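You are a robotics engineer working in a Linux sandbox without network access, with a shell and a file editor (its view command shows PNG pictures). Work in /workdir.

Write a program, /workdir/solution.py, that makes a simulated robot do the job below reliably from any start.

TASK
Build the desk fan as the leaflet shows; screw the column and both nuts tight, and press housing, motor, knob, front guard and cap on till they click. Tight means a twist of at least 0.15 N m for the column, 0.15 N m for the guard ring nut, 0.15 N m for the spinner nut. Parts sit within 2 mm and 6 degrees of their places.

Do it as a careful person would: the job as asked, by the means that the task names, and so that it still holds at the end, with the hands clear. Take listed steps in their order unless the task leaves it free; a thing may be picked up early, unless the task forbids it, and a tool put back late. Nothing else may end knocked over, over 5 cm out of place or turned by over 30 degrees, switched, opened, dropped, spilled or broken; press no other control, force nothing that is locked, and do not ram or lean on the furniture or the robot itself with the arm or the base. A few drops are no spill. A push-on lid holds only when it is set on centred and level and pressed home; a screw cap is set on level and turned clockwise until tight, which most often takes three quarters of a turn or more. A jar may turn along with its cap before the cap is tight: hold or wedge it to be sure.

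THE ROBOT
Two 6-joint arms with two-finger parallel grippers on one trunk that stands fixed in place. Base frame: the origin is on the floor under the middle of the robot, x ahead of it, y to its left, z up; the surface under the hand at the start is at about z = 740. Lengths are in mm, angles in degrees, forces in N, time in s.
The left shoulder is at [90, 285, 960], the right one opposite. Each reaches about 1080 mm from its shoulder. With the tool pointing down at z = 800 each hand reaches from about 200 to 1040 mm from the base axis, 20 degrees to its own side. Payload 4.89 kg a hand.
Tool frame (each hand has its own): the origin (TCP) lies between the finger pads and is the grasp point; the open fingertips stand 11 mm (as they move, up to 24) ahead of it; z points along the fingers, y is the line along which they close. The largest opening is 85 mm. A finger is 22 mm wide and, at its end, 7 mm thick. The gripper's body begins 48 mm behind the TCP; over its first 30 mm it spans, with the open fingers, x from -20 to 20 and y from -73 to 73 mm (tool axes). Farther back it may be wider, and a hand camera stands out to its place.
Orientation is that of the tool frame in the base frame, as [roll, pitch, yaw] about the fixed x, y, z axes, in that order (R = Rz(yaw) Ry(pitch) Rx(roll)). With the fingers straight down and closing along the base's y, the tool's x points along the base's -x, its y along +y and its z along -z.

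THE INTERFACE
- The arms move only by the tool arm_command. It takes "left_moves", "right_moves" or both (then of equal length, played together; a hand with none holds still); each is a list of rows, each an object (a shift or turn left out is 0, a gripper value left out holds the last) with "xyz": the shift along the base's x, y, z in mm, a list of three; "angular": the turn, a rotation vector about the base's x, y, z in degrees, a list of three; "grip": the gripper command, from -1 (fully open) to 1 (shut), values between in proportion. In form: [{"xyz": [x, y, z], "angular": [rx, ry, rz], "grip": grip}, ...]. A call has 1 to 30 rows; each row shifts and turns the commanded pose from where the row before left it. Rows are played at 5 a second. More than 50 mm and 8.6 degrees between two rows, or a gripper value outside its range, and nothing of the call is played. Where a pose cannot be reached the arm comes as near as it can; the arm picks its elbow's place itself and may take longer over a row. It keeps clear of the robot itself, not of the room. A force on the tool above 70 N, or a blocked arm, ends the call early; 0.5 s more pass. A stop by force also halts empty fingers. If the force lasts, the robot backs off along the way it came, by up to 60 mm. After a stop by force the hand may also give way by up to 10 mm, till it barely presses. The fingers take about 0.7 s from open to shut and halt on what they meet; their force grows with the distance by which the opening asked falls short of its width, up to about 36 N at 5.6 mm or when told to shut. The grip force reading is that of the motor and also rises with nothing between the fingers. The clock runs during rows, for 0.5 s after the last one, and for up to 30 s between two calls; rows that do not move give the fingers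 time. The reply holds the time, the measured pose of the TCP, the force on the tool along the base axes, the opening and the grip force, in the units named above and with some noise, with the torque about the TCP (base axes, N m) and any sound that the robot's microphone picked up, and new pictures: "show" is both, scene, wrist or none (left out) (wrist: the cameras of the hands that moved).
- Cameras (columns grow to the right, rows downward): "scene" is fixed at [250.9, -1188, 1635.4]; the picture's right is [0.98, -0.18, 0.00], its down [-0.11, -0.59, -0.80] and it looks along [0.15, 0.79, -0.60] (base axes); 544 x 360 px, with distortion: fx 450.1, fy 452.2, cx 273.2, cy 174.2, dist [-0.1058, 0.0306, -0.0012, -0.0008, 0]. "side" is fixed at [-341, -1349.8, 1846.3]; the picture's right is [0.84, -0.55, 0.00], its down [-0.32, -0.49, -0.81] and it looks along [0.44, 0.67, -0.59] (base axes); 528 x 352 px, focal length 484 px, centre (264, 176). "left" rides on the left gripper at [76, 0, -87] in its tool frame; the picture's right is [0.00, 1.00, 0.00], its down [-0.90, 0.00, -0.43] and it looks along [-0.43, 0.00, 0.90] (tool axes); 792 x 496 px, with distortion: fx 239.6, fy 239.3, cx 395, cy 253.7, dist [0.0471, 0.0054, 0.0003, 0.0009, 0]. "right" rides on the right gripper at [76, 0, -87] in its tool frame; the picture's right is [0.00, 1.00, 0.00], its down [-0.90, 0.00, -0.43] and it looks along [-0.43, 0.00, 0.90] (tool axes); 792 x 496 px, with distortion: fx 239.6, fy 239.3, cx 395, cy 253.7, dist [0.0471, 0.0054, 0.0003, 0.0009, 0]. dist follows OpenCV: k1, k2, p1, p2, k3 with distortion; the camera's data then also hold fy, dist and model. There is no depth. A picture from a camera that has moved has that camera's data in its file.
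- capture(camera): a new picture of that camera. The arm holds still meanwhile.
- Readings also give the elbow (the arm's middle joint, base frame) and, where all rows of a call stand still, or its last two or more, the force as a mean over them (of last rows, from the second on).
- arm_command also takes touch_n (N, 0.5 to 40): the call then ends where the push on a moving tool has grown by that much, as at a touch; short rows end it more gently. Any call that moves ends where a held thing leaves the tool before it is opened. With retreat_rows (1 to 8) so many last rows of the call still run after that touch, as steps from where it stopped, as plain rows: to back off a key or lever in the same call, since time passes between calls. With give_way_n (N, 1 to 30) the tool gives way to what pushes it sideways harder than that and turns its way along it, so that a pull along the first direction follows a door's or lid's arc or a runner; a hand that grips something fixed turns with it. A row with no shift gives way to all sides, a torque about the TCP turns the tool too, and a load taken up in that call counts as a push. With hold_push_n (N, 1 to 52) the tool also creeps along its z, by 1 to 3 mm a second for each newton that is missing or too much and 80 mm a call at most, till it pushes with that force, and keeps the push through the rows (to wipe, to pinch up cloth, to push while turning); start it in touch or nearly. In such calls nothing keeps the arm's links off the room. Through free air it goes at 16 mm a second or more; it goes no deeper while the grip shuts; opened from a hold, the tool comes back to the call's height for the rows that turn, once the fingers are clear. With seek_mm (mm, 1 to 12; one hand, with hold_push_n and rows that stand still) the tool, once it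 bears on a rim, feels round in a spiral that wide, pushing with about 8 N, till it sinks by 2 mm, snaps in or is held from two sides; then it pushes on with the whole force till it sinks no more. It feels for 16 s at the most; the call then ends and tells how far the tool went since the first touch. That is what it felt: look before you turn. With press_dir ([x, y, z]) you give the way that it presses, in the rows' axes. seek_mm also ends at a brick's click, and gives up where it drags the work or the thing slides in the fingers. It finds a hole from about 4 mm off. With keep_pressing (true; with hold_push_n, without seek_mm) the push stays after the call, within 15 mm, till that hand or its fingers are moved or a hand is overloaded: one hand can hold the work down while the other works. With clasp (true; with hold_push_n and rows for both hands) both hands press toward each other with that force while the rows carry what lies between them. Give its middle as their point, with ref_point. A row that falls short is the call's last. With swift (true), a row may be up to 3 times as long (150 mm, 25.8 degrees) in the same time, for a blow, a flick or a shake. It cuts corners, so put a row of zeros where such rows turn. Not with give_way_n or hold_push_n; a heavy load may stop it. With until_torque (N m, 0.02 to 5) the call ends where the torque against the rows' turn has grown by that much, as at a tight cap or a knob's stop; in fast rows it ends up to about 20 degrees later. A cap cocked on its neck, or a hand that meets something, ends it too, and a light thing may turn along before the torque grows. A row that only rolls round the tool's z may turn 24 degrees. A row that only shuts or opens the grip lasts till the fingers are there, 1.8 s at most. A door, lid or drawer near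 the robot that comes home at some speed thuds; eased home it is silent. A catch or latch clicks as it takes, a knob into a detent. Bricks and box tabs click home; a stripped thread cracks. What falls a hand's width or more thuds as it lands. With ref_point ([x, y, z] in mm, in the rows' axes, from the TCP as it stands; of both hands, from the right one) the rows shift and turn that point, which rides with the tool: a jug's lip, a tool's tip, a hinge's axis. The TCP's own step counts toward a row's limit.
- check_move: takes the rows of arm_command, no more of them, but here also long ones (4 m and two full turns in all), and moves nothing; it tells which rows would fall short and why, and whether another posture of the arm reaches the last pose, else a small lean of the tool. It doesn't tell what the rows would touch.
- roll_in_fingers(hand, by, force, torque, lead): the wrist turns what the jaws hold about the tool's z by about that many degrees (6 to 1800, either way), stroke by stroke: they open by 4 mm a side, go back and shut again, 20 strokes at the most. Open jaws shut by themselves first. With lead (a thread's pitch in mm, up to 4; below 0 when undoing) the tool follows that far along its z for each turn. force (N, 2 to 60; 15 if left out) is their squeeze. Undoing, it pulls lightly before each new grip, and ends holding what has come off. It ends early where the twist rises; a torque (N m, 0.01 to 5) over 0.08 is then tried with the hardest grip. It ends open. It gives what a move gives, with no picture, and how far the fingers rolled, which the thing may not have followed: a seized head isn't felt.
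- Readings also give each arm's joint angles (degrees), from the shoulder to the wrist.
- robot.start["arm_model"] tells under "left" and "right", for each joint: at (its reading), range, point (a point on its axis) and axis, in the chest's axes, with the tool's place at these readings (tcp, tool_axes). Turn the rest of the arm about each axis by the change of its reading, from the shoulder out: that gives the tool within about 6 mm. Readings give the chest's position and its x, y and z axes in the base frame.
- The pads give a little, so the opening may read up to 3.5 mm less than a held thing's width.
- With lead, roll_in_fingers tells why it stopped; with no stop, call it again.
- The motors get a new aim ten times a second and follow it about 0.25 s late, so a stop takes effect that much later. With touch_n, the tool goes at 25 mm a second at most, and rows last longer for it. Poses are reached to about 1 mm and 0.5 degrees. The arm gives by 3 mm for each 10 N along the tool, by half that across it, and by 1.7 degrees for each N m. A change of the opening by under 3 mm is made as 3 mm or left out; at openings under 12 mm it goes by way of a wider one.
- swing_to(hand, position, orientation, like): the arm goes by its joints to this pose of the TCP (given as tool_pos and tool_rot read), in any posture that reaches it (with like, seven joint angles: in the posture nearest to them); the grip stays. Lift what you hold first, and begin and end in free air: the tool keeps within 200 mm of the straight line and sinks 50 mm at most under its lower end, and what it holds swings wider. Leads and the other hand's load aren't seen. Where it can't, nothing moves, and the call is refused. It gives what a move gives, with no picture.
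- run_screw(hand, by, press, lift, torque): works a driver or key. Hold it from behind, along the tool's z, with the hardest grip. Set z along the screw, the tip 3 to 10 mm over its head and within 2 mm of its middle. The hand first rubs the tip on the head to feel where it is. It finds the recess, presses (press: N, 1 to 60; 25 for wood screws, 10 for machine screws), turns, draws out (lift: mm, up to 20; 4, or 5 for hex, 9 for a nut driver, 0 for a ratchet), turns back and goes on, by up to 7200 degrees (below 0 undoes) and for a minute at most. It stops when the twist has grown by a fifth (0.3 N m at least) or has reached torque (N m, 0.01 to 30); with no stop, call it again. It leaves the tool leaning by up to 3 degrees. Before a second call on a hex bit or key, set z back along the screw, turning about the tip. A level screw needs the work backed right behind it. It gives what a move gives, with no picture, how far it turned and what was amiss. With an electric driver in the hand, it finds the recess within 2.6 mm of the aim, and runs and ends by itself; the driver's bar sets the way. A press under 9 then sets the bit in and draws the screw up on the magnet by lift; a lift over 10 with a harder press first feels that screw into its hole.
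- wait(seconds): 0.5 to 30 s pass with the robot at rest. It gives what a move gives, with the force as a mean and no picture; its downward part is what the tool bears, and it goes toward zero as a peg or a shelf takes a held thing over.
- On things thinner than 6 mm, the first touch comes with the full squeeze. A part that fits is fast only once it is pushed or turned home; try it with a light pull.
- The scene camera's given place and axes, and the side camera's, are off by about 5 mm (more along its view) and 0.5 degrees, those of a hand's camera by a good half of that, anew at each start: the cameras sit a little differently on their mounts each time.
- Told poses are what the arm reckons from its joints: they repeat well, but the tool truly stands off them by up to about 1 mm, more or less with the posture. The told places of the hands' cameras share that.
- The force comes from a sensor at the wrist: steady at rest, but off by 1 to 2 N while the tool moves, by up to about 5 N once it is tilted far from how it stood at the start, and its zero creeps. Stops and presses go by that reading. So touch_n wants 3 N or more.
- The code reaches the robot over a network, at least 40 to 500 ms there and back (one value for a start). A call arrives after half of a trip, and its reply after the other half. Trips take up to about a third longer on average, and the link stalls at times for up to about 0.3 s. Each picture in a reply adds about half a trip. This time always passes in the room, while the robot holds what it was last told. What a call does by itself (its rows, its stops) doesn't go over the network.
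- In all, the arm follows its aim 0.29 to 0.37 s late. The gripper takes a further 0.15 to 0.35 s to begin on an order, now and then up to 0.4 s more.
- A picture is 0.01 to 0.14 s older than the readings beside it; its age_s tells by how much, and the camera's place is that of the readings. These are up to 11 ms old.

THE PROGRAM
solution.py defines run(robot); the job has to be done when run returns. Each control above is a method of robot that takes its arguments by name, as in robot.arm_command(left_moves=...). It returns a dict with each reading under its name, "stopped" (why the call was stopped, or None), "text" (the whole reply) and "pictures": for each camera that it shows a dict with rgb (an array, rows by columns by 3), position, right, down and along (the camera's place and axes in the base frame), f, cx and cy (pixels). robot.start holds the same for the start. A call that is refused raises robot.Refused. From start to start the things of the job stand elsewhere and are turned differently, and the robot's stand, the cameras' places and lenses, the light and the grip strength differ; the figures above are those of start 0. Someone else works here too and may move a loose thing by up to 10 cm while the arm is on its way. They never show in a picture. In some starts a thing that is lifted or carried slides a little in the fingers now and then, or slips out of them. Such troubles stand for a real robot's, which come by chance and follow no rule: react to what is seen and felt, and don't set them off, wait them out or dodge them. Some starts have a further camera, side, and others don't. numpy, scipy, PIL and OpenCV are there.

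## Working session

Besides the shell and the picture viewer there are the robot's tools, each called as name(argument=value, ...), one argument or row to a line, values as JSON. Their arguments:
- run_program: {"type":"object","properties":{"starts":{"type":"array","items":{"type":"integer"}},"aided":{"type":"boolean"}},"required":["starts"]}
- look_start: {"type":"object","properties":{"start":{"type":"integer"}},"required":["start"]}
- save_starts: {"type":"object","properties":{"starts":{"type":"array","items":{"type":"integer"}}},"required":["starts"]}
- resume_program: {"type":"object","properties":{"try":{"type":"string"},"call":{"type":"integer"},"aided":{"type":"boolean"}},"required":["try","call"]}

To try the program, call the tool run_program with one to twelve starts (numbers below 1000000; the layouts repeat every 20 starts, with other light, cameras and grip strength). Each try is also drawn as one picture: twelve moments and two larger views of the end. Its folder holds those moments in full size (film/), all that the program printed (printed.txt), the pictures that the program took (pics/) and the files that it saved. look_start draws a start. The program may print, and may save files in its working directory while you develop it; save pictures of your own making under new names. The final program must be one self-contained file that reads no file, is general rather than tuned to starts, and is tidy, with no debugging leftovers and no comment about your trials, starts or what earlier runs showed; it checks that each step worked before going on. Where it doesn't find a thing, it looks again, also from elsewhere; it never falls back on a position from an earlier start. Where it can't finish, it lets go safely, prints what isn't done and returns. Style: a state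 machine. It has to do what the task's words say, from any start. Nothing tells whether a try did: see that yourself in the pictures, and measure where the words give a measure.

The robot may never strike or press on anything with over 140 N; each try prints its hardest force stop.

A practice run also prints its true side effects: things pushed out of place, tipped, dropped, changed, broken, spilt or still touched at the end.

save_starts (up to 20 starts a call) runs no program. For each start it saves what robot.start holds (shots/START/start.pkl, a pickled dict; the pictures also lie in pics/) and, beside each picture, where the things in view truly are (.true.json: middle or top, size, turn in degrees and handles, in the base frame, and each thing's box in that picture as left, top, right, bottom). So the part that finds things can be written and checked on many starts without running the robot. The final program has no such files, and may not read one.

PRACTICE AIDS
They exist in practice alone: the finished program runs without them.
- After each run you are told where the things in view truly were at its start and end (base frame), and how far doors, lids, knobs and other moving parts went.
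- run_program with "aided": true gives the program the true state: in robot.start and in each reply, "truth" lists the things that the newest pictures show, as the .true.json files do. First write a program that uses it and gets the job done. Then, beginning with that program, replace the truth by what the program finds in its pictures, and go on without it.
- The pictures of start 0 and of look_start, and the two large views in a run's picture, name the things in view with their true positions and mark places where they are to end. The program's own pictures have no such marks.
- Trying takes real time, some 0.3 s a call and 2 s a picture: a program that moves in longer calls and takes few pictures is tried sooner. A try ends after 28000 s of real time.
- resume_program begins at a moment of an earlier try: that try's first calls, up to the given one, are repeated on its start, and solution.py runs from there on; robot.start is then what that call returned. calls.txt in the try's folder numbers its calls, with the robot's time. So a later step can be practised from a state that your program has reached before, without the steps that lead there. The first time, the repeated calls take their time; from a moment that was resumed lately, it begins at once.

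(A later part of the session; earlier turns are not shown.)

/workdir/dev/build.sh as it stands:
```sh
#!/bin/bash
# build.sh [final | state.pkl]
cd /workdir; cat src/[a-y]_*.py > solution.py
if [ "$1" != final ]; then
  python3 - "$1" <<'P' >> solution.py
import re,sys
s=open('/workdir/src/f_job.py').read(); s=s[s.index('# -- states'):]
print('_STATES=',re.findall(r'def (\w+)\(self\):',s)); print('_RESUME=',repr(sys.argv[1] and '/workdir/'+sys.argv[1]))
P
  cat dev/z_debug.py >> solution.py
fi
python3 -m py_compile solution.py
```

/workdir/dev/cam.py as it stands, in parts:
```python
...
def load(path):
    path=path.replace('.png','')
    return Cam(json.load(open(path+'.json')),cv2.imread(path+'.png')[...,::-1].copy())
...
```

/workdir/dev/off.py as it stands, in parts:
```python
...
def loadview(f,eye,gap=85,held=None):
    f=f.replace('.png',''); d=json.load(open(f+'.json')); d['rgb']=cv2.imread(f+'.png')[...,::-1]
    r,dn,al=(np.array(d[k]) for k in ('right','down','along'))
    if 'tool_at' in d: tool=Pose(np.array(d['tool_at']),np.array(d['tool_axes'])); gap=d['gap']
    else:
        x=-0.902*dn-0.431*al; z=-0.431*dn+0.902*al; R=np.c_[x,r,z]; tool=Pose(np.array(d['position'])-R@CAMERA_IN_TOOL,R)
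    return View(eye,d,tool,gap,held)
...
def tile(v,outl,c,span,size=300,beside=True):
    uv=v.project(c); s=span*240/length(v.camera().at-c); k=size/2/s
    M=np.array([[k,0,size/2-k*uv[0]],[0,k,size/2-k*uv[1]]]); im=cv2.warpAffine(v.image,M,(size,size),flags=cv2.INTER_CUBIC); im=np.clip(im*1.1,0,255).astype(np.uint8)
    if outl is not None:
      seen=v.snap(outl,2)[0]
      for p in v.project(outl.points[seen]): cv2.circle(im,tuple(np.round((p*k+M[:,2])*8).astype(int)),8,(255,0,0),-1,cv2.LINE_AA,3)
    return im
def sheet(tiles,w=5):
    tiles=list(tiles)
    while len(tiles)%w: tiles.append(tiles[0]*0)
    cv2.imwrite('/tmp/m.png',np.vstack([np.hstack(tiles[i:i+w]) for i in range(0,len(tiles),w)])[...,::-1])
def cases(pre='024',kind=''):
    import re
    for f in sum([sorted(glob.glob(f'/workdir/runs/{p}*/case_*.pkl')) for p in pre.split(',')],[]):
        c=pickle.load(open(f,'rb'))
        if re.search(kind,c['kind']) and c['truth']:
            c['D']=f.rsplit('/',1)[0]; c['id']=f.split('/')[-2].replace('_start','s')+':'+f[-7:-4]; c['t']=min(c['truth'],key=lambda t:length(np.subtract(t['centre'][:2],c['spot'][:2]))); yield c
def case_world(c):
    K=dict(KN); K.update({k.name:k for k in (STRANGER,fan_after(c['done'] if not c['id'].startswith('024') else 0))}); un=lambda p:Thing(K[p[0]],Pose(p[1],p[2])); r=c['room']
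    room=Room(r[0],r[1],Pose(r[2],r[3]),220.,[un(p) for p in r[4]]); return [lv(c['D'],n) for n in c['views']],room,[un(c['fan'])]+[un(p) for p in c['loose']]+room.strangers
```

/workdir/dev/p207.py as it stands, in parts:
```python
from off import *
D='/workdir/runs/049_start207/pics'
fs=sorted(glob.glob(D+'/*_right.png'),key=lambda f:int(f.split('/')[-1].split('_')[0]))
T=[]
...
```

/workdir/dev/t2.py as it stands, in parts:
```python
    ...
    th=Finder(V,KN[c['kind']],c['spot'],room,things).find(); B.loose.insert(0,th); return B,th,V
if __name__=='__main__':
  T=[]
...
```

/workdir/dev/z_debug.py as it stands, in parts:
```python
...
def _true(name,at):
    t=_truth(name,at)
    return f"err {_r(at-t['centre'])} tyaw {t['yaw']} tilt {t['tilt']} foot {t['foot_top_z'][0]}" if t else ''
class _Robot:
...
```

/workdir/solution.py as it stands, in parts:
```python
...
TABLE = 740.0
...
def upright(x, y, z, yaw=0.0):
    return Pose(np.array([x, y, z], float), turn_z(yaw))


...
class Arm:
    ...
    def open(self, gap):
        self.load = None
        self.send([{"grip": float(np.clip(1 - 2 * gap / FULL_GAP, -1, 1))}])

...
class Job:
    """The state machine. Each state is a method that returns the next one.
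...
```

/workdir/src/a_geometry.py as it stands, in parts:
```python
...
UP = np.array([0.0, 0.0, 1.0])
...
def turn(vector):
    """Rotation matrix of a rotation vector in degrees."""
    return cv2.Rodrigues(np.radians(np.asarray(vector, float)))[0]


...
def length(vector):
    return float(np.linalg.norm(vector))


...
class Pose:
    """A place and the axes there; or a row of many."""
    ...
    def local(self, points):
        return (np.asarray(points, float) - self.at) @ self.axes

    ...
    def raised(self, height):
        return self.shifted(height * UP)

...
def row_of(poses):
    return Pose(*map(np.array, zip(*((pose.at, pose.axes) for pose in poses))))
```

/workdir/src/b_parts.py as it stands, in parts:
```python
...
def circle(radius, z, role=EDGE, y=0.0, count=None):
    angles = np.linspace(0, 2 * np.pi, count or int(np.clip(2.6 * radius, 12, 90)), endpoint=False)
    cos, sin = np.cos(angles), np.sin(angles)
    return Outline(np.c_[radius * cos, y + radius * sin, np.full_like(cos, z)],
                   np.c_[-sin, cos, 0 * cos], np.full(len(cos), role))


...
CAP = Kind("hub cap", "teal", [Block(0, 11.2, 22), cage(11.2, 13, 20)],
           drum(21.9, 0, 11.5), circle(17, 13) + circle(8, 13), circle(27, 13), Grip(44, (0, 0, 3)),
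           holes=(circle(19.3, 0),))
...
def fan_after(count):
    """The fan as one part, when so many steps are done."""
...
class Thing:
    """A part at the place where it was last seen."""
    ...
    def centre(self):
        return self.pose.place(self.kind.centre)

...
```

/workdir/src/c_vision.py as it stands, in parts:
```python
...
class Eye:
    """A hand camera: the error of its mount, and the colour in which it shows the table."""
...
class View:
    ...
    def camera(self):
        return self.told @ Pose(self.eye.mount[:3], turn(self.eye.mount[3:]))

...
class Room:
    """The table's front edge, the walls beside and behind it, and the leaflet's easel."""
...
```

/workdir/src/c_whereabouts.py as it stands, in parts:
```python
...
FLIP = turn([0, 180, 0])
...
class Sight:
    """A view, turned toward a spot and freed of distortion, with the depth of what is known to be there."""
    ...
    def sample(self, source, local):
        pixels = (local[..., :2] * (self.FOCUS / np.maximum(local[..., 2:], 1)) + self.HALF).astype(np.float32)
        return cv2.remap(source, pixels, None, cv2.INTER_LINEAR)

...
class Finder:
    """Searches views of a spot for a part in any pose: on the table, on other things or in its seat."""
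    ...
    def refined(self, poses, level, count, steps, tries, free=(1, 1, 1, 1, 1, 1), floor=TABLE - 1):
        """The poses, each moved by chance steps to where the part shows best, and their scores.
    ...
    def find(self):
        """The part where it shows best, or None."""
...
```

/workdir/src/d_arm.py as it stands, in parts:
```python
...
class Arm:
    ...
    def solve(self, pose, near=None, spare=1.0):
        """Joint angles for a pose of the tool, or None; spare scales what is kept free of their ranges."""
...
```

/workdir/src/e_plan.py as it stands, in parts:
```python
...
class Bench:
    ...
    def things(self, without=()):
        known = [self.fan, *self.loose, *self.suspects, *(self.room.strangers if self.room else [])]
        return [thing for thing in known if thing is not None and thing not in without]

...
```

View /tmp/m.png

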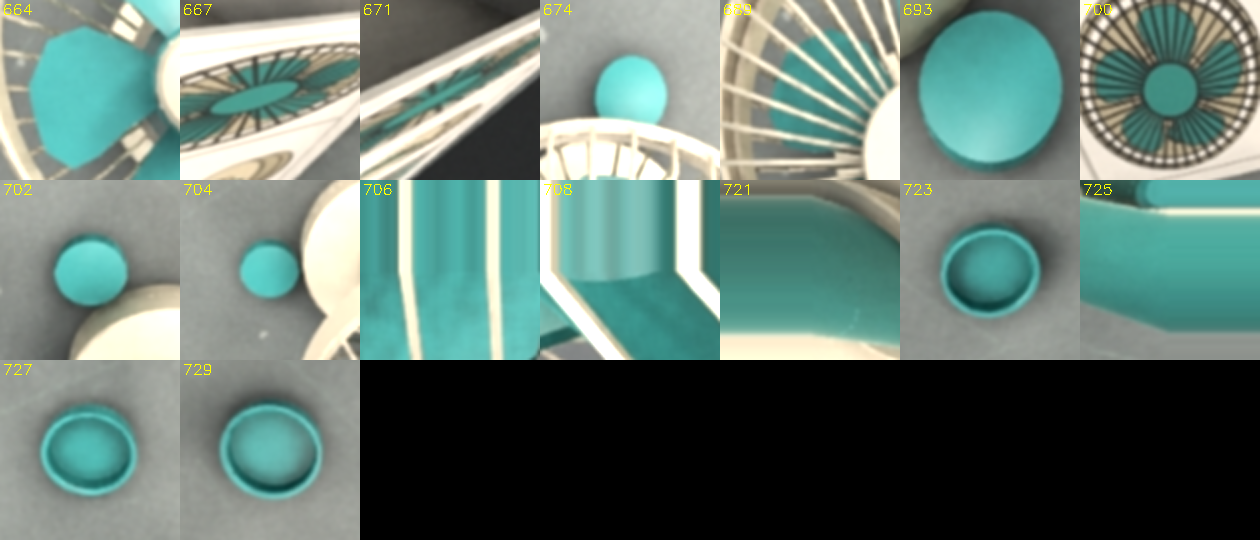

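```bash
cd /workdir && dev/build.sh && cat >> solution.py <<'E'
_rec=Job.recover
def recover(self):
    return self.finish if self.done==14 and self.setbacks>=2 else _rec(self)
Job.recover=recover
E
cat dev/h_inj.py
```

```text
_RATE=float(_RATE); _send=Arm.send
def send(self,rows,**o):
    job=_D['job']; rng=_D.setdefault('rng',np.random.default_rng(int(abs(self.robot.start['left_tool_pos'][1])*10)+_SEED))
    fr=_sys._getframe(1); st=set()
    while fr: st.add(fr.f_code.co_name); fr=fr.f_back
    if self.load and job.plan and st&{'carry','move_aside','set_down'} and len(rows)>1 and 'unload' not in st and job.setbacks<3:
        low=(self.pose@self.load.held).place(self.load.kind.hull)[:,2].min()-TABLE
        for k,r in enumerate(rows[:27]):
            low+=r.get('xyz',[0,0,0])[2]
            if rng.random()<_RATE*(0.2 if low<40 else 1):
                name=self.load.kind.name; w=self.load.width; self.load=None
                rows=[dict(x) for x in rows[:k+3]]; rows[k]['grip']=float(max(1-2*(w+8)/85,-1))
                try: _send(self,rows,**{a:b for a,b in o.items() if a!='show'}); _send(self,[{},{}])
                except Setback: pass
                _log(f'  INJ {name} from {low:.0f} at {_r(self.pose.at-job.bench.fan.middle,0)}')
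                raise Setback(f'the {name} was dropped')
    return _send(self,rows,**o)
Arm.send=send
```

run_program(
  starts=[200,207],
  aided=true,
)

```text
start 200: the program ran to its end; ended at 1305 s after 687 calls; force stops 0; side effects: none; picture: runs/050_start200/film.png
truly, at the start (base frame, mm): desk fan base middle [450.0, -33.0, 769.0], turned -89.0 degrees; ballast weight middle [339.0, -62.0, 751.0], turned 157.0 degrees; ballast weight middle [302.0, 280.0, 751.0], turned 162.0 degrees; battery pack middle [628.0, 326.0, 751.0], turned -106.0 degrees; speed switch middle [350.0, 250.0, 759.0], turned -135.0 degrees; base cover middle [432.0, 127.0, 755.0], turned 163.0 degrees; rear guard middle [502.0, 337.0, 760.0], turned -94.0 degrees; propeller middle [522.0, -201.0, 752.0], turned 94.0 degrees; column middle [327.0, 384.0, 754.0], turned 167.0 degrees; speed knob middle [560.0, 62.0, 747.0], turned -107.0 degrees; motor housing middle [370.0, -206.0, 770.0], turned -90.0 degrees; desk fan motor middle [281.0, -158.0, 754.0], turned 111.0 degrees; guard ring nut middle [343.0, -291.0, 746.0], turned -89.0 degrees; spinner nut middle [303.0, -401.0, 749.0], turned -116.0 degrees; front guard middle [511.0, -405.0, 767.0], turned -61.0 degrees; hub cap middle [582.0, -58.0, 747.0], turned -85.0 degrees
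truly, at the end (base frame, mm): desk fan base middle [453.0, -37.0, 769.0], turned -91.0 degrees; ballast weight middle [454.0, -5.0, 755.0], turned 90.0 degrees; ballast weight middle [453.0, -69.0, 755.0], turned -91.0 degrees; battery pack middle [487.0, -38.0, 755.0], turned 89.0 degrees; speed switch middle [418.0, -36.0, 763.0], turned -1.0 degrees; base cover middle [454.0, -37.0, 769.0], turned -91.0 degrees; rear guard middle [453.0, -36.0, 904.0], turned -142.0 degrees; propeller middle [451.0, -36.0, 924.0], turned 95.0 degrees; column middle [453.0, -37.0, 817.0], turned -110.0 degrees; speed knob middle [418.0, -36.0, 782.0], turned -169.0 degrees; motor housing middle [453.0, -37.0, 869.0], turned -77.0 degrees; desk fan motor middle [453.0, -37.0, 910.0], turned -72.0 degrees; guard ring nut middle [453.0, -37.0, 893.0], turned -74.0 degrees; spinner nut middle [453.0, -36.0, 945.0], turned -119.0 degrees; front guard middle [453.0, -36.0, 945.0], turned -11.0 degrees; hub cap middle [453.0, -36.0, 970.0], turned -60.0 degrees
the fan is built

start 207: the program ran to its end; ended at 1395 s after 604 calls; force stops 0; side effects: none; picture: runs/050_start207/film.png
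truly, at the start (base frame, mm): desk fan base middle [607.0, 19.0, 769.0], turned -130.0 degrees; ballast weight middle [609.0, 305.0, 751.0], turned 65.0 degrees; ballast weight middle [599.0, 411.0, 751.0], turned 179.0 degrees; battery pack middle [824.0, 428.0, 751.0], turned 111.0 degrees; speed switch middle [675.0, 137.0, 759.0], turned 148.0 degrees; base cover middle [821.0, 109.0, 755.0], turned -90.0 degrees; rear guard middle [814.0, 311.0, 760.0], turned -90.0 degrees; propeller middle [789.0, -189.0, 752.0], turned -178.0 degrees; column middle [678.0, 398.0, 754.0], turned 177.0 degrees; speed knob middle [872.0, 10.0, 747.0], turned 2.0 degrees; motor housing middle [635.0, -117.0, 770.0], turned -102.0 degrees; desk fan motor middle [621.0, -249.0, 778.0], turned -115.0 degrees; guard ring nut middle [683.0, -263.0, 746.0], turned -90.0 degrees; spinner nut middle [642.0, -377.0, 749.0], turned 138.0 degrees; front guard middle [879.0, -358.0, 767.0], turned -71.0 degrees; hub cap middle [759.0, -82.0, 747.0], turned 38.0 degrees
truly, at the end (base frame, mm): desk fan base middle [615.0, 18.0, 769.0], turned -132.0 degrees; ballast weight middle [594.0, -5.0, 755.0], turned 48.0 degrees; battery pack middle [640.0, -4.0, 755.0], turned -132.0 degrees; speed switch middle [589.0, 43.0, 763.0], turned -132.0 degrees; base cover middle [615.0, 18.0, 769.0], turned -132.0 degrees; rear guard middle [615.0, 18.0, 904.0], turned -119.0 degrees; propeller middle [614.0, 17.0, 924.0], turned -179.0 degrees; column middle [615.0, 18.0, 817.0], turned -138.0 degrees; speed knob middle [589.0, 43.0, 782.0], turned 50.0 degrees; motor housing middle [615.0, 18.0, 869.0], turned -102.0 degrees; desk fan motor middle [615.0, 18.0, 910.0], turned -98.0 degrees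; guard ring nut middle [615.0, 18.0, 893.0], turned -78.0 degrees; spinner nut middle [615.0, 18.0, 945.0], turned 143.0 degrees; front guard middle [615.0, 18.0, 945.0], turned -37.0 degrees; hub cap middle [615.0, 18.0, 970.0], turned 52.0 degrees
carry: the battery pack slipped out of the fingers
the fan is built
```

```bash
cd /workdir && sed -n '684,724p' runs/049_start207/calls.txt | tr '\n' ';'; ls runs/049_start207/pics | grep png | awk -F_ '$1>640&&$1<730' | tr '\n' ' '; cat > dev/mk.py <<'E'
# mk.py run done out fanx fany yaw name x y : a state by hand
from off import *
run,done,out=sys.argv[1],int(sys.argv[2]),sys.argv[3]
S_=[pickle.load(open(f,'rb')) for f in glob.glob(f'/workdir/runs/{run}/state_*.pkl')]; s=[x for x in S_ if x['done']==done][0]
p=upright(*map(float,sys.argv[4:6]),TABLE,float(sys.argv[6])); s['fan']=('fan',p.at,p.axes)
if len(sys.argv)>7:
    p=upright(*map(float,sys.argv[8:10]),TABLE); s['loose']=[l for l in s['loose'] if l[0]!=sys.argv[7]]+[(sys.argv[7],p.at,p.axes)]
pickle.dump(s,open('/workdir/'+out,'wb')); print(s['room'][:3],s['loose'])
E
cd dev; python3 mk.py 050_start207 14 dev/s207.pkl 684 -36 -132 'hub cap' 759 -82; python3 mk.py 050_start200 14 dev/s200.pkl 490 -74 -89 'hub cap' 582 -58; cd ..; dev/build.sh dev/s207.pkl; cat >> solution.py <<'E'
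_rec=Job.recover
def recover(self):
    return self.finish if self.done==14 and self.setbacks>=1 else _rec(self)
Job.recover=recover
E
```

```text
684 1591.2 s arm_command;685 1594.0 s arm_command;686 1595.1 s arm_command;687 1598.8 s arm_command;688 1600.0 s arm_command;689 1607.7 s arm_command;690 1610.4 s arm_command;691 1612.9 s arm_command;692 1615.1 s arm_command;693 1619.8 s arm_command;694 1622.2 s arm_command;695 1623.7 s arm_command;696 1625.2 s arm_command;697 1626.9 s arm_command;698 1628.4 s arm_command;699 1631.3 s arm_command;700 1632.5 s arm_command;701 1636.2 s arm_command;702 1637.4 s arm_command;703 1640.2 s arm_command;704 1641.4 s arm_command;705 1644.6 s arm_command;706 1645.8 s arm_command;707 1648.9 s arm_command;708 1650.0 s arm_command;709 1658.2 s arm_command;710 1662.0 s arm_command;711 1664.5 s arm_command;712 1666.7 s arm_command;713 1672.8 s arm_command;714 1675.1 s arm_command;715 1676.7 s arm_command;716 1678.3 s arm_command;717 1679.9 s arm_command;718 1681.8 s arm_command;719 1686.8 s arm_command;720 1687.9 s arm_command;721 1691.0 s arm_command;722 1692.2 s arm_command;723 1695.3 s arm_command;724 1696.5 s arm_command;664_right.png 667_right.png 671_right.png 674_right.png 689_right.png 693_right.png 700_right.png 702_right.png 704_right.png 706_right.png 708_right.png 721_right.png 723_right.png 725_right.png 727_right.png 729_right.png (np.float64(522.5), np.float64(602.5), array([937.79589765,  55.        , 740.        ])) [('hub cap', array([759., -82., 740.]), array([[1., 0., 0.],
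       [0., 1., 0.],
       [0., 0., 1.]]))]
(np.float64(247.5), np.float64(605.0), array([638.54890218,  15.        , 740.        ])) [('hub cap', array([582., -58., 740.]), array([[1., 0., 0.],
       [0., 1., 0.],
       [0., 0., 1.]]))]
```

resume_program(
  try="049_start207",
  call=689,
  aided=true,
)

```text
start 207: the program ran to its end; ended at 1624 s after 6 calls; force stops 0; side effects: none; picture: runs/051_start207/film.png
truly, at the start (base frame, mm): desk fan base middle [607.0, 19.0, 769.0], turned -130.0 degrees; ballast weight middle [609.0, 305.0, 751.0], turned 65.0 degrees; ballast weight middle [599.0, 411.0, 751.0], turned 179.0 degrees; battery pack middle [824.0, 428.0, 751.0], turned 111.0 degrees; speed switch middle [675.0, 137.0, 759.0], turned 148.0 degrees; base cover middle [821.0, 109.0, 755.0], turned -90.0 degrees; rear guard middle [814.0, 311.0, 760.0], turned -90.0 degrees; propeller middle [789.0, -189.0, 752.0], turned -178.0 degrees; column middle [678.0, 398.0, 754.0], turned 177.0 degrees; speed knob middle [872.0, 10.0, 747.0], turned 2.0 degrees; motor housing middle [635.0, -117.0, 770.0], turned -102.0 degrees; desk fan motor middle [621.0, -249.0, 778.0], turned -115.0 degrees; guard ring nut middle [683.0, -263.0, 746.0], turned -90.0 degrees; spinner nut middle [642.0, -377.0, 749.0], turned 138.0 degrees; front guard middle [879.0, -358.0, 767.0], turned -71.0 degrees; hub cap middle [759.0, -82.0, 747.0], turned 38.0 degrees
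truly, at the end (base frame, mm): desk fan base middle [684.0, -36.0, 769.0], turned -132.0 degrees; ballast weight middle [705.0, -13.0, 755.0], turned 47.0 degrees; ballast weight middle [662.0, -60.0, 755.0], turned 48.0 degrees; battery pack middle [708.0, -59.0, 755.0], turned -133.0 degrees; speed switch middle [658.0, -12.0, 763.0], turned -132.0 degrees; base cover middle [684.0, -36.0, 769.0], turned -133.0 degrees; rear guard middle [684.0, -37.0, 904.0], turned -114.0 degrees; propeller middle [683.0, -38.0, 924.0], turned 180.0 degrees; column middle [684.0, -36.0, 817.0], turned -155.0 degrees; speed knob middle [658.0, -12.0, 782.0], turned 79.0 degrees; motor housing middle [684.0, -36.0, 869.0], turned -121.0 degrees; desk fan motor middle [684.0, -36.0, 910.0], turned -101.0 degrees; guard ring nut middle [684.0, -36.0, 893.0], turned -93.0 degrees; spinner nut middle [684.0, -36.0, 945.0], turned 116.0 degrees; front guard middle [684.0, -37.0, 945.0], turned -43.0 degrees; hub cap middle [736.0, -229.0, 746.0], turned -32.0 degrees
inspect: the hub cap is not where it was
not fitted: hub cap
```

```bash
cd /workdir && ls runs/049_start207/pics | grep png | sort -n | tail -2; tail -1 runs/049_start207/calls.txt; ls runs/049_start207/pics | grep png | sort -n| awk -F_ '$1>560&&$1<700' | tr '\n' ' '; echo; sed -n '600,684p' runs/049_start207/calls.txt | awk '{printf "%s:%.1f ", $1, $2-p; p=$2}'; cat runs/051_start207/log.txt | cut -c1-200
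```

```text
1846_right.png
1848_right.png
1769 4521.1 s arm_command
564_right.png 570_right.png 574_right.png 576_right.png 582_right.png 585_right.png 589_right.png 591_right.png 593_right.png 664_right.png 667_right.png 671_right.png 674_right.png 689_right.png 693_right.png 
600:1384.5 601:1.7 602:5.1 603:1.6 604:1.6 605:1.4 606:1.3 607:1.8 608:3.5 609:1.1 610:2.0 611:2.0 612:2.2 613:1.2 614:4.9 615:2.0 616:1.1 617:1.5 618:1.4 619:1.3 620:1.4 621:2.2 622:2.2 623:2.1 624:1.6 625:1.5 626:1.5 627:1.6 628:1.5 629:1.5 630:1.1 631:3.3 632:7.2 633:2.4 634:1.3 635:10.6 636:2.4 637:1.1 638:1.8 639:1.7 640:4.0 641:1.2 642:2.8 643:1.1 644:3.4 645:1.2 646:4.3 647:1.2 648:3.7 649:1.1 650:9.4 651:4.1 652:1.4 653:2.6 654:2.1 655:6.3 656:2.3 657:1.6 658:1.6 659:1.7 660:2.7 661:1.2 662:3.8 663:1.2 664:2.8 665:1.1 666:3.2 667:1.2 668:3.0 669:1.2 670:8.1 671:2.9 672:2.6 673:2.4 674:3.8 675:2.5 676:1.5 677:1.8 678:1.8 679:2.4 680:1.2 681:3.0 682:1.1 683:3.2 684:1.2 [14] choose c0 t0 real 0 now []
[14] prepare c0 t0 real 0 
[14] inspect c0 t0 real 1 
      c1 r 1x {} p[772.6, -224.8, 861.0] r[-180.0, 0.1, 54.5] F[0.2, 1.0, -0.2] T[-0.14, 0.03, -0.04] g60.5
    v001 locate hub cap NONE at [759.0, -82.0] yaw 0.0 moved 0.0 sup 0.07 sight 1.00 col 0.00/0.00 err [23.0, 147.0, 0.5] tyaw -32.0 tilt 180 foot 740.0
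    v002 locate hub cap NONE at [759.0, -82.0] yaw 0.0 moved 0.0 sup 0.09 sight 1.00 col 0.00/0.00 err [23.0, 147.0, 0.5] tyaw -32.0 tilt 180 foot 740.0
  SETBACK the hub cap is not where it was
[14] finish c5 t1618 real 6 
```

```bash
cd /workdir && dev/build.sh dev/s207.pkl; cat >> solution.py <<'E'
_rec=Job.recover
def recover(self):
    return self.finish if self.done==14 and self.setbacks>=2 else _rec(self)
Job.recover=recover
E
```

```text
(no output)
```

resume_program(
  try="049_start207",
  call=630,
  aided=true,
)

```text
start 207: the program ran to its end; ended at 1614 s after 66 calls; force stops 0; side effects: none; picture: runs/052_start207/film.png
truly, at the start (base frame, mm): desk fan base middle [607.0, 19.0, 769.0], turned -130.0 degrees; ballast weight middle [609.0, 305.0, 751.0], turned 65.0 degrees; ballast weight middle [599.0, 411.0, 751.0], turned 179.0 degrees; battery pack middle [824.0, 428.0, 751.0], turned 111.0 degrees; speed switch middle [675.0, 137.0, 759.0], turned 148.0 degrees; base cover middle [821.0, 109.0, 755.0], turned -90.0 degrees; rear guard middle [814.0, 311.0, 760.0], turned -90.0 degrees; propeller middle [789.0, -189.0, 752.0], turned -178.0 degrees; column middle [678.0, 398.0, 754.0], turned 177.0 degrees; speed knob middle [872.0, 10.0, 747.0], turned 2.0 degrees; motor housing middle [635.0, -117.0, 770.0], turned -102.0 degrees; desk fan motor middle [621.0, -249.0, 778.0], turned -115.0 degrees; guard ring nut middle [683.0, -263.0, 746.0], turned -90.0 degrees; spinner nut middle [642.0, -377.0, 749.0], turned 138.0 degrees; front guard middle [879.0, -358.0, 767.0], turned -71.0 degrees; hub cap middle [759.0, -82.0, 747.0], turned 38.0 degrees
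truly, at the end (base frame, mm): desk fan base middle [684.0, -36.0, 769.0], turned -132.0 degrees; ballast weight middle [705.0, -13.0, 755.0], turned 47.0 degrees; ballast weight middle [663.0, -60.0, 755.0], turned 48.0 degrees; battery pack middle [708.0, -59.0, 755.0], turned -133.0 degrees; speed switch middle [658.0, -12.0, 763.0], turned -132.0 degrees; base cover middle [684.0, -36.0, 769.0], turned -133.0 degrees; rear guard middle [684.0, -37.0, 904.0], turned -114.0 degrees; propeller middle [683.0, -38.0, 924.0], turned 180.0 degrees; column middle [684.0, -36.0, 817.0], turned -155.0 degrees; speed knob middle [658.0, -12.0, 782.0], turned 79.0 degrees; motor housing middle [684.0, -36.0, 869.0], turned -121.0 degrees; desk fan motor middle [684.0, -36.0, 910.0], turned -101.0 degrees; guard ring nut middle [684.0, -36.0, 893.0], turned -93.0 degrees; spinner nut middle [684.0, -36.0, 945.0], turned 116.0 degrees; front guard middle [684.0, -37.0, 945.0], turned -43.0 degrees; hub cap middle [684.0, -37.0, 970.0], turned 60.0 degrees
pick: the right hand has no free way
the fan is built
```

```bash
cd /workdir && grep -v '^      c[0-9]* . 1x {} ' runs/052_start207/log.txt | cut -c1-190 | head -70
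```

```text
[14] choose c0 t0 real 0 now []
[14] prepare c0 t0 real 0 
[14] inspect c0 t0 real 1 
    v001 locate hub cap ok at [759.4, -84.0] yaw -0.0 moved 2.0 sup 0.93 sight 1.00 col 1.00/0.00 err [0.4, -2.0, -0.5] tyaw 38.0 tilt 0 foot 740.0
[14] pick c4 t1455 real 8 right hub cap tilt 27 aside ([762.0, -240.0, 740.0], 0)
  SETBACK the right hand has no free way
[14] recover c5 t1466 real 14 
[14] study c8 t1471 real 16 
    case_006 hub cap 5 views spot [759.0, -84.0, 755.0] FOUND [759.0, -83.0, 746.0] t0 score 1.14 err [0.2, -1.2, -0.5] tyaw 38.0 tilt 0 foot 740.0
[14] choose c19 t1498 real 36 
[14] prepare c19 t1498 real 36 
[14] inspect c19 t1498 real 37 
    v007 locate hub cap ok at [760.0, -83.7] yaw -0.0 moved 1.0 sup 0.95 sight 1.00 col 1.00/0.00 err [1.0, -1.7, -0.5] tyaw 38.0 tilt 0 foot 740.0
[14] pick c22 t1512 real 44 right hub cap tilt 27 aside ([762.0, -240.0, 740.0], 0)
      c27 r 7x {'touch_n': 5} p[762.8, -88.7, 765.6] r[-179.5, 27.2, -59.7] F[0.6, 1.9, -1.0] T[-0.17, 0.15, 0.07] g60.5
[14] move_aside c28 t1530 real 51 
      c30 r 8x {'touch_n': 4} p[766.0, -245.1, 765.8] r[179.9, 27.3, -60.3] F[0.0, 0.7, 0.2] T[-0.04, 0.05, 0.03] g44.0 stopped in row 8 (right hand): the force on the tool changed by as muc
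[14] study c32 t1540 real 58 
    case_012 hub cap 5 views spot [762.0, -240.0, 746.0] FOUND [763.0, -238.0, 746.0] t0 score 1.21 err [0.8, -0.5, -0.5] tyaw 38.0 tilt 0 foot 740.0
[14] choose c43 t1563 real 74 
[14] prepare c43 t1563 real 74 
[14] inspect c43 t1563 real 74 
    v013 locate fan ok at [684.7, -38.1] yaw -132.1 moved 2.2 sup 0.98 sight 0.88 col 0.96/0.00 err [0.7, -2.1, 87.0] tyaw -132.0 tilt 0 foot 740.0
    v014 locate hub cap ok at [762.6, -238.9] yaw -48.3 moved 0.5 sup 1.00 sight 1.00 col 1.00/0.00 err [0.6, -0.9, -0.5] tyaw 38.0 tilt 0 foot 740.0
[14] pick c48 t1578 real 80 right hub cap tilt 0 aside None
      c50 r 5x {'touch_n': 5} p[762.6, -238.6, 765.2] r[-180.0, 0.2, 56.7] F[-0.2, 0.9, -0.2] T[-0.13, -0.06, 0.01] g60.1
[14] carry c52 t1585 real 85 
[14] insert c54 t1591 real 89 
      c56 r 7x {'touch_n': 4} p[684.4, -37.6, 990.3] r[-180.0, 0.2, 77.7] F[-1.1, 1.1, 0.5] T[-0.12, -0.09, -0.02] g44.0 stopped in row 7 (right hand): the force on the tool changed by as mu
[14] press c56 t1594 real 92 h 224.3 (start 224.3 home 223.4)
      c57 r 6x {'hold_push_n': 18} p[684.3, -37.3, 989.1] r[179.8, 0.0, 77.7] F[-2.9, 1.7, 19.1] T[-0.19, 0.13, -0.04] g44.0 heard: snap
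[14] release c57 t1597 real 96 h 223.1 (start 224.3 home 223.4)
[14] verify c63 t1606 real 106 
    v017 locate fan ok at [684.6, -38.0] yaw -132.1 moved 0.1 sup 0.98 sight 0.89 col 1.00/0.33 err [0.6, -2.0, 89.2] tyaw -132.0 tilt 0 foot 740.0
[14] advance c65 t1609 real 108 
[15] choose c65 t1609 real 108 now [([684.0, -37.0, 970.0], 0)]
[15] finish c65 t1609 real 108 
```

```bash
cd /workdir/dev && cat > p207b.py <<'E'
from off import *
D='/workdir/runs/049_start207/pics'; s=pickle.load(open('s207.pkl','rb'))
e=Eye(); e.mount,e.grey=s['eyes'][1]; r=s['room']; room=Room(r[0],r[1],Pose(r[2],r[3]),220.,[]); fan=Thing(fan_after(14),Pose(*s['fan'][1:]))
ns=sorted(int(f.split('/')[-1].split('_')[0]) for f in glob.glob(D+'/*_right.png')); ns=[n for n in ns if 695<n<880]
G=[[ns[0]]]
for n in ns[1:]:
    (G[-1].append(n) if n-G[-1][-1]<5 else G.append([n]))
T=[]
for g in G[:9]:
    V=[loadview(f'{D}/{n}_right',e) for n in g]
    A=sum(np.eye(3)-np.outer(d,d) for d in [v.camera().axes@turn([-27+25.5,0,0])@UP for v in V]); b=sum((np.eye(3)-np.outer(d,d))@v.camera().at for v in V for d in [v.camera().axes@turn([-27+25.5,0,0])@UP])
    spot=np.linalg.solve(A,b); spot[2]=755
    if g[0]==700: spot=np.array([759,-84,755.])
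    t=Finder(V,CAP,spot,room,[fan]).find(); print(g,spot.round(),t and (t.centre.round(1),round(t.tilt),round(t.score,2)))
    if t and len(T)<25:
        for v in (V+V)[:5]: T.append(tile(v,None,t.centre,45,200))
sheet(T,5)
E
python3 p207b.py
```

```text
[700, 702, 704, 706, 708] [759. -84. 755.] (array([759.4, -83.1, 746.5]), 0, np.float64(1.23))
[721, 723, 725, 727, 729] [ 763. -240.  755.] (array([ 785.7, -220.8,  747.1]), 178, np.float64(1.06))
[740, 742, 744, 746, 749] [ 763. -240.  755.] (array([ 737.1, -230.2,  746.5]), 177, np.float64(1.08))
[761, 763, 765, 767, 769] [ 763. -241.  755.] (array([ 778.1, -216.9,  746.4]), 178, np.float64(1.07))
[782, 784, 786, 788, 790] [ 763. -240.  755.] (array([ 784.1, -222.8,  746.1]), 178, np.float64(1.06))
[804, 806, 808, 810, 812] [ 784. -241.  755.] (array([ 804.1, -222.1,  746.7]), 177, np.float64(1.04))
[825, 827, 829, 831, 833] [ 763. -281.  755.] (array([ 790. , -300.4,  746.7]), 176, np.float64(1.11))
[844, 846, 848, 850, 853] [ 783. -301.  755.] (array([ 791.7, -280.3,  746.4]), 179, np.float64(1.08))
[864, 866, 868, 870, 872] [ 804. -280.  755.] (array([ 816.5, -258.3,  746.7]), 176, np.float64(1.08))
```

View /tmp/m.png

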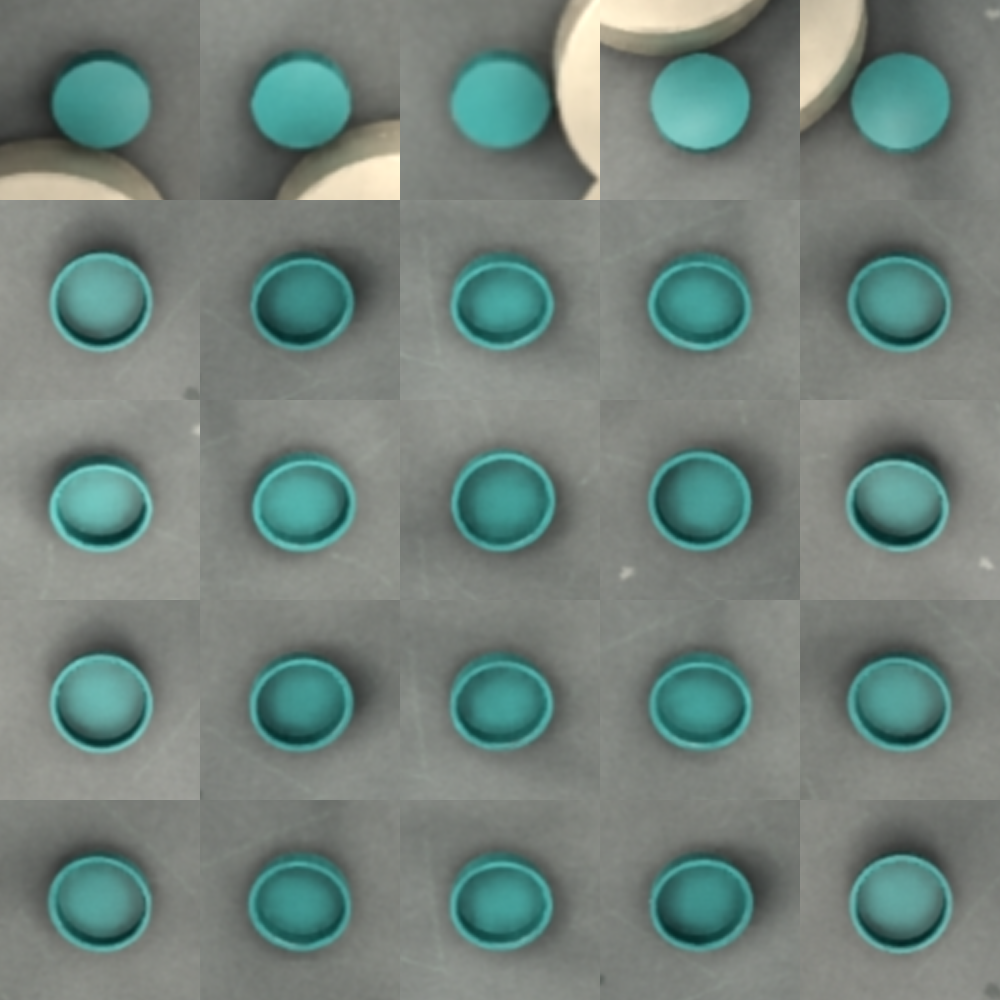

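```bash
cd /workdir/dev && cat > p207c.py <<'E'
from off import *
D='/workdir/runs/049_start207/pics'; s=pickle.load(open('s207.pkl','rb'))
e=Eye(); e.mount,e.grey=s['eyes'][1]; r=s['room']; room=Room(r[0],r[1],Pose(r[2],r[3]),220.,[]); fan=Thing(fan_after(14),Pose(*s['fan'][1:]))
print(e.mount); rng=np.random.default_rng(0); m0=e.mount.copy()
V=[loadview(f'{D}/{n}_right',e) for n in (700,702,704,706,708)]
for k in range(8):
    e.mount=m0+rng.normal(size=6)*[.4,.4,1,.1,.1,.1]*(k>1)
    F=Finder(V,CAP,np.array([759,-84,755.])+rng.normal(size=3),room,[fan]); t=F.find()
    out=[]
    for p in (upright(*t.middle),upright(*t.middle).raised(12)@Pose(np.zeros(3),FLIP)):
        P,sc=F.refined(row_of([p]),2,160,(1,1,.7,.7,.5,.5,.3,.3),30); q=Thing(CAP,P[0]); out.append((round(q.tilt),round(q.centre[2],1),round(float(sc[0]),2)))
    print(t.centre.round(1),round(t.tilt),round(t.score,2),out)
E
python3 p207c.py; cd ..; grep -h 'hub cap' runs/0[2-4]*/log.txt | grep -E 'case_.*FOUND' | sed -E 's/.*FOUND \[.*, ([0-9.]+)\] t([0-9]+) score ([0-9.]+).*tilt ([0-9]+) foot ([0-9.]+)/z\1 t\2 s\3 true \4/' | tr '\n' ';'
```

```text
[ 0.59157302  2.74014656 -0.35674696 -0.00838926  0.08883848  0.15886406]
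[759.8 -83.4 747.2] 175 1.23 [(1, np.float64(746.4), 1.24), (175, np.float64(747.6), 1.23)]
[759.6 -83.5 747.4] 174 1.22 [(2, np.float64(746.8), 1.22), (172, np.float64(748.1), 1.21)]
[759.6 -83.2 746.5] 0 1.23 [(2, np.float64(746.1), 1.24), (176, np.float64(746.8), 1.21)]
[759.8 -83.5 748.2] 172 1.22 [(1, np.float64(747.0), 1.2), (175, np.float64(747.7), 1.23)]
[759.2 -83.2 746.5] 0 1.16 [(0, np.float64(745.6), 1.17), (175, np.float64(747.1), 1.11)]
[759.3 -83.2 746.5] 0 1.19 [(2, np.float64(746.4), 1.19), (178, np.float64(746.2), 1.18)]
[759.1 -83.2 746.5] 0 1.17 [(3, np.float64(746.6), 1.17), (175, np.float64(747.3), 1.14)]
[759.5 -83.1 746.5] 0 1.19 [(2, np.float64(746.1), 1.2), (178, np.float64(746.3), 1.14)]
z746.0 t0 s1.17 true 0;z746.0 t0 s1.17 true 0;z746.0 t0 s1.17 true 0;z746.0 t0 s1.13 true 0;z746.0 t0 s1.08 true 0;z746.0 t0 s1.16 true 0;z746.0 t0 s1.19 true 0;z746.0 t0 s1.10 true 0;z746.0 t0 s1.22 true 0;z746.0 t0 s1.20 true 0;z746.0 t0 s1.16 true 0;z746.0 t0 s1.15 true 0;z746.0 t0 s1.09 true 0;z746.0 t0 s1.16 true 0;z746.0 t0 s1.20 true 0;z746.0 t0 s1.07 true 0;z746.0 t0 s1.21 true 0;z746.0 t0 s1.16 true 0;z746.0 t0 s1.22 true 0;z746.0 t0 s1.18 true 0;z746.0 t0 s1.20 true 0;z746.0 t0 s1.19 true 0;z746.0 t0 s1.22 true 0;z746.0 t0 s1.14 true 0;z746.0 t0 s1.19 true 0;z746.0 t0 s1.21 true 0;z969.0 t5 s0.70 true 0;z746.0 t0 s1.19 true 0;z746.0 t0 s1.14 true 0;z746.0 t0 s1.20 true 0;z746.0 t0 s1.19 true 0;z746.0 t0 s1.20 true 0;z746.0 t0 s1.13 true 0;z746.0 t0 s1.19 true 0;z746.0 t0 s1.22 true 0;z746.0 t0 s1.17 true 0;z746.0 t0 s1.20 true 0;z746.0 t0 s1.20 true 0;z746.0 t0 s1.20 true 0;z746.0 t0 s1.20 true 0;z746.0 t0 s1.15 true 0;z746.0 t0 s1.20 true 0;z746.0 t0 s1.14 true 0;z746.0 t0 s1.21 true 0;
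```

```bash
cd /workdir/dev && cat > hollow.py <<'E'
from off import *
def meas(V,mid,room,things):
    S_=[Sight(v,mid+6*UP,CAP,things) for v in V]; out=[]
    for rs in ((14,16),(16,17.5),(18.5,19.3)):
        pts=np.vstack([circle(r,12,count=40).points for r in rs])+mid; num=den=0
        for s in S_:
            loc=s.camera.local(pts)[None]; c,si,col,d=np.moveaxis(s.sample(s.maps[2],loc)[0],-1,0); seen=loc[0,:,2]<d
            num+=(np.hypot(c,si)*seen).sum(); den+=seen.sum()
        out.append(round(float(num/den),2))
    return out
if __name__=='__main__':
    R=[]
    for c in cases('02,03,04,05','hub cap'):
        t=c['t']
        if t['foot_top_z'][0]>742 or length(np.subtract(t['centre'][:2],c['spot'][:2]))>70 or 10<t['tilt']<170: continue
        try: V,room,things=case_world(c)
        except Exception as e: continue
        f=Finder(V,CAP,c['spot'],room,things[:1]); P,sc=f.refined(row_of([upright(*t['centre'][:2],TABLE)]),2,160,(1,1,.5,.3),30,(1,1,0,0,0,0))
        if sc[0]<.7: continue
        R.append((t['tilt'],meas(V,P.at[0],room,things[:1])))
    for lo,hi in((0,90),(90,181)):
        A=np.array([r[1] for r in R if lo<=r[0]<hi]); 
        if len(A): print(lo,len(A),A.min(0),np.median(A,0),A.max(0))
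    D='/workdir/runs/049_start207/pics'; s=pickle.load(open('s207.pkl','rb'))
    e=Eye(); e.mount,e.grey=s['eyes'][1]; fan=Thing(fan_after(14),Pose(*s['fan'][1:]))
    for g,m in (([700,702,704,706,708],(759.4,-83.1)),([721,723,725,727,729],(785.7,-220.8)),([740,742,744,746,749],(737.1,-230.2)),([825,827,829,831,833],(790,-300.4))):
        print(meas([loadview(f'{D}/{n}_right',e) for n in g],np.array([*m,TABLE]),None,[fan]))
E
time python3 hollow.py
```

```text
0 45 [0.02 0.01 0.03] [0.05 0.02 0.07] [0.08 0.04 0.2 ]
90 5 [0.22 0.23 0.36] [0.24 0.27 0.42] [0.26 0.29 0.45]
[0.01, 0.02, 0.19]
[0.23, 0.22, 0.6]
[0.23, 0.22, 0.51]
[0.25, 0.23, 0.56]
real	1m24.221s
user	1m23.064s
sys	0m0.942s
```

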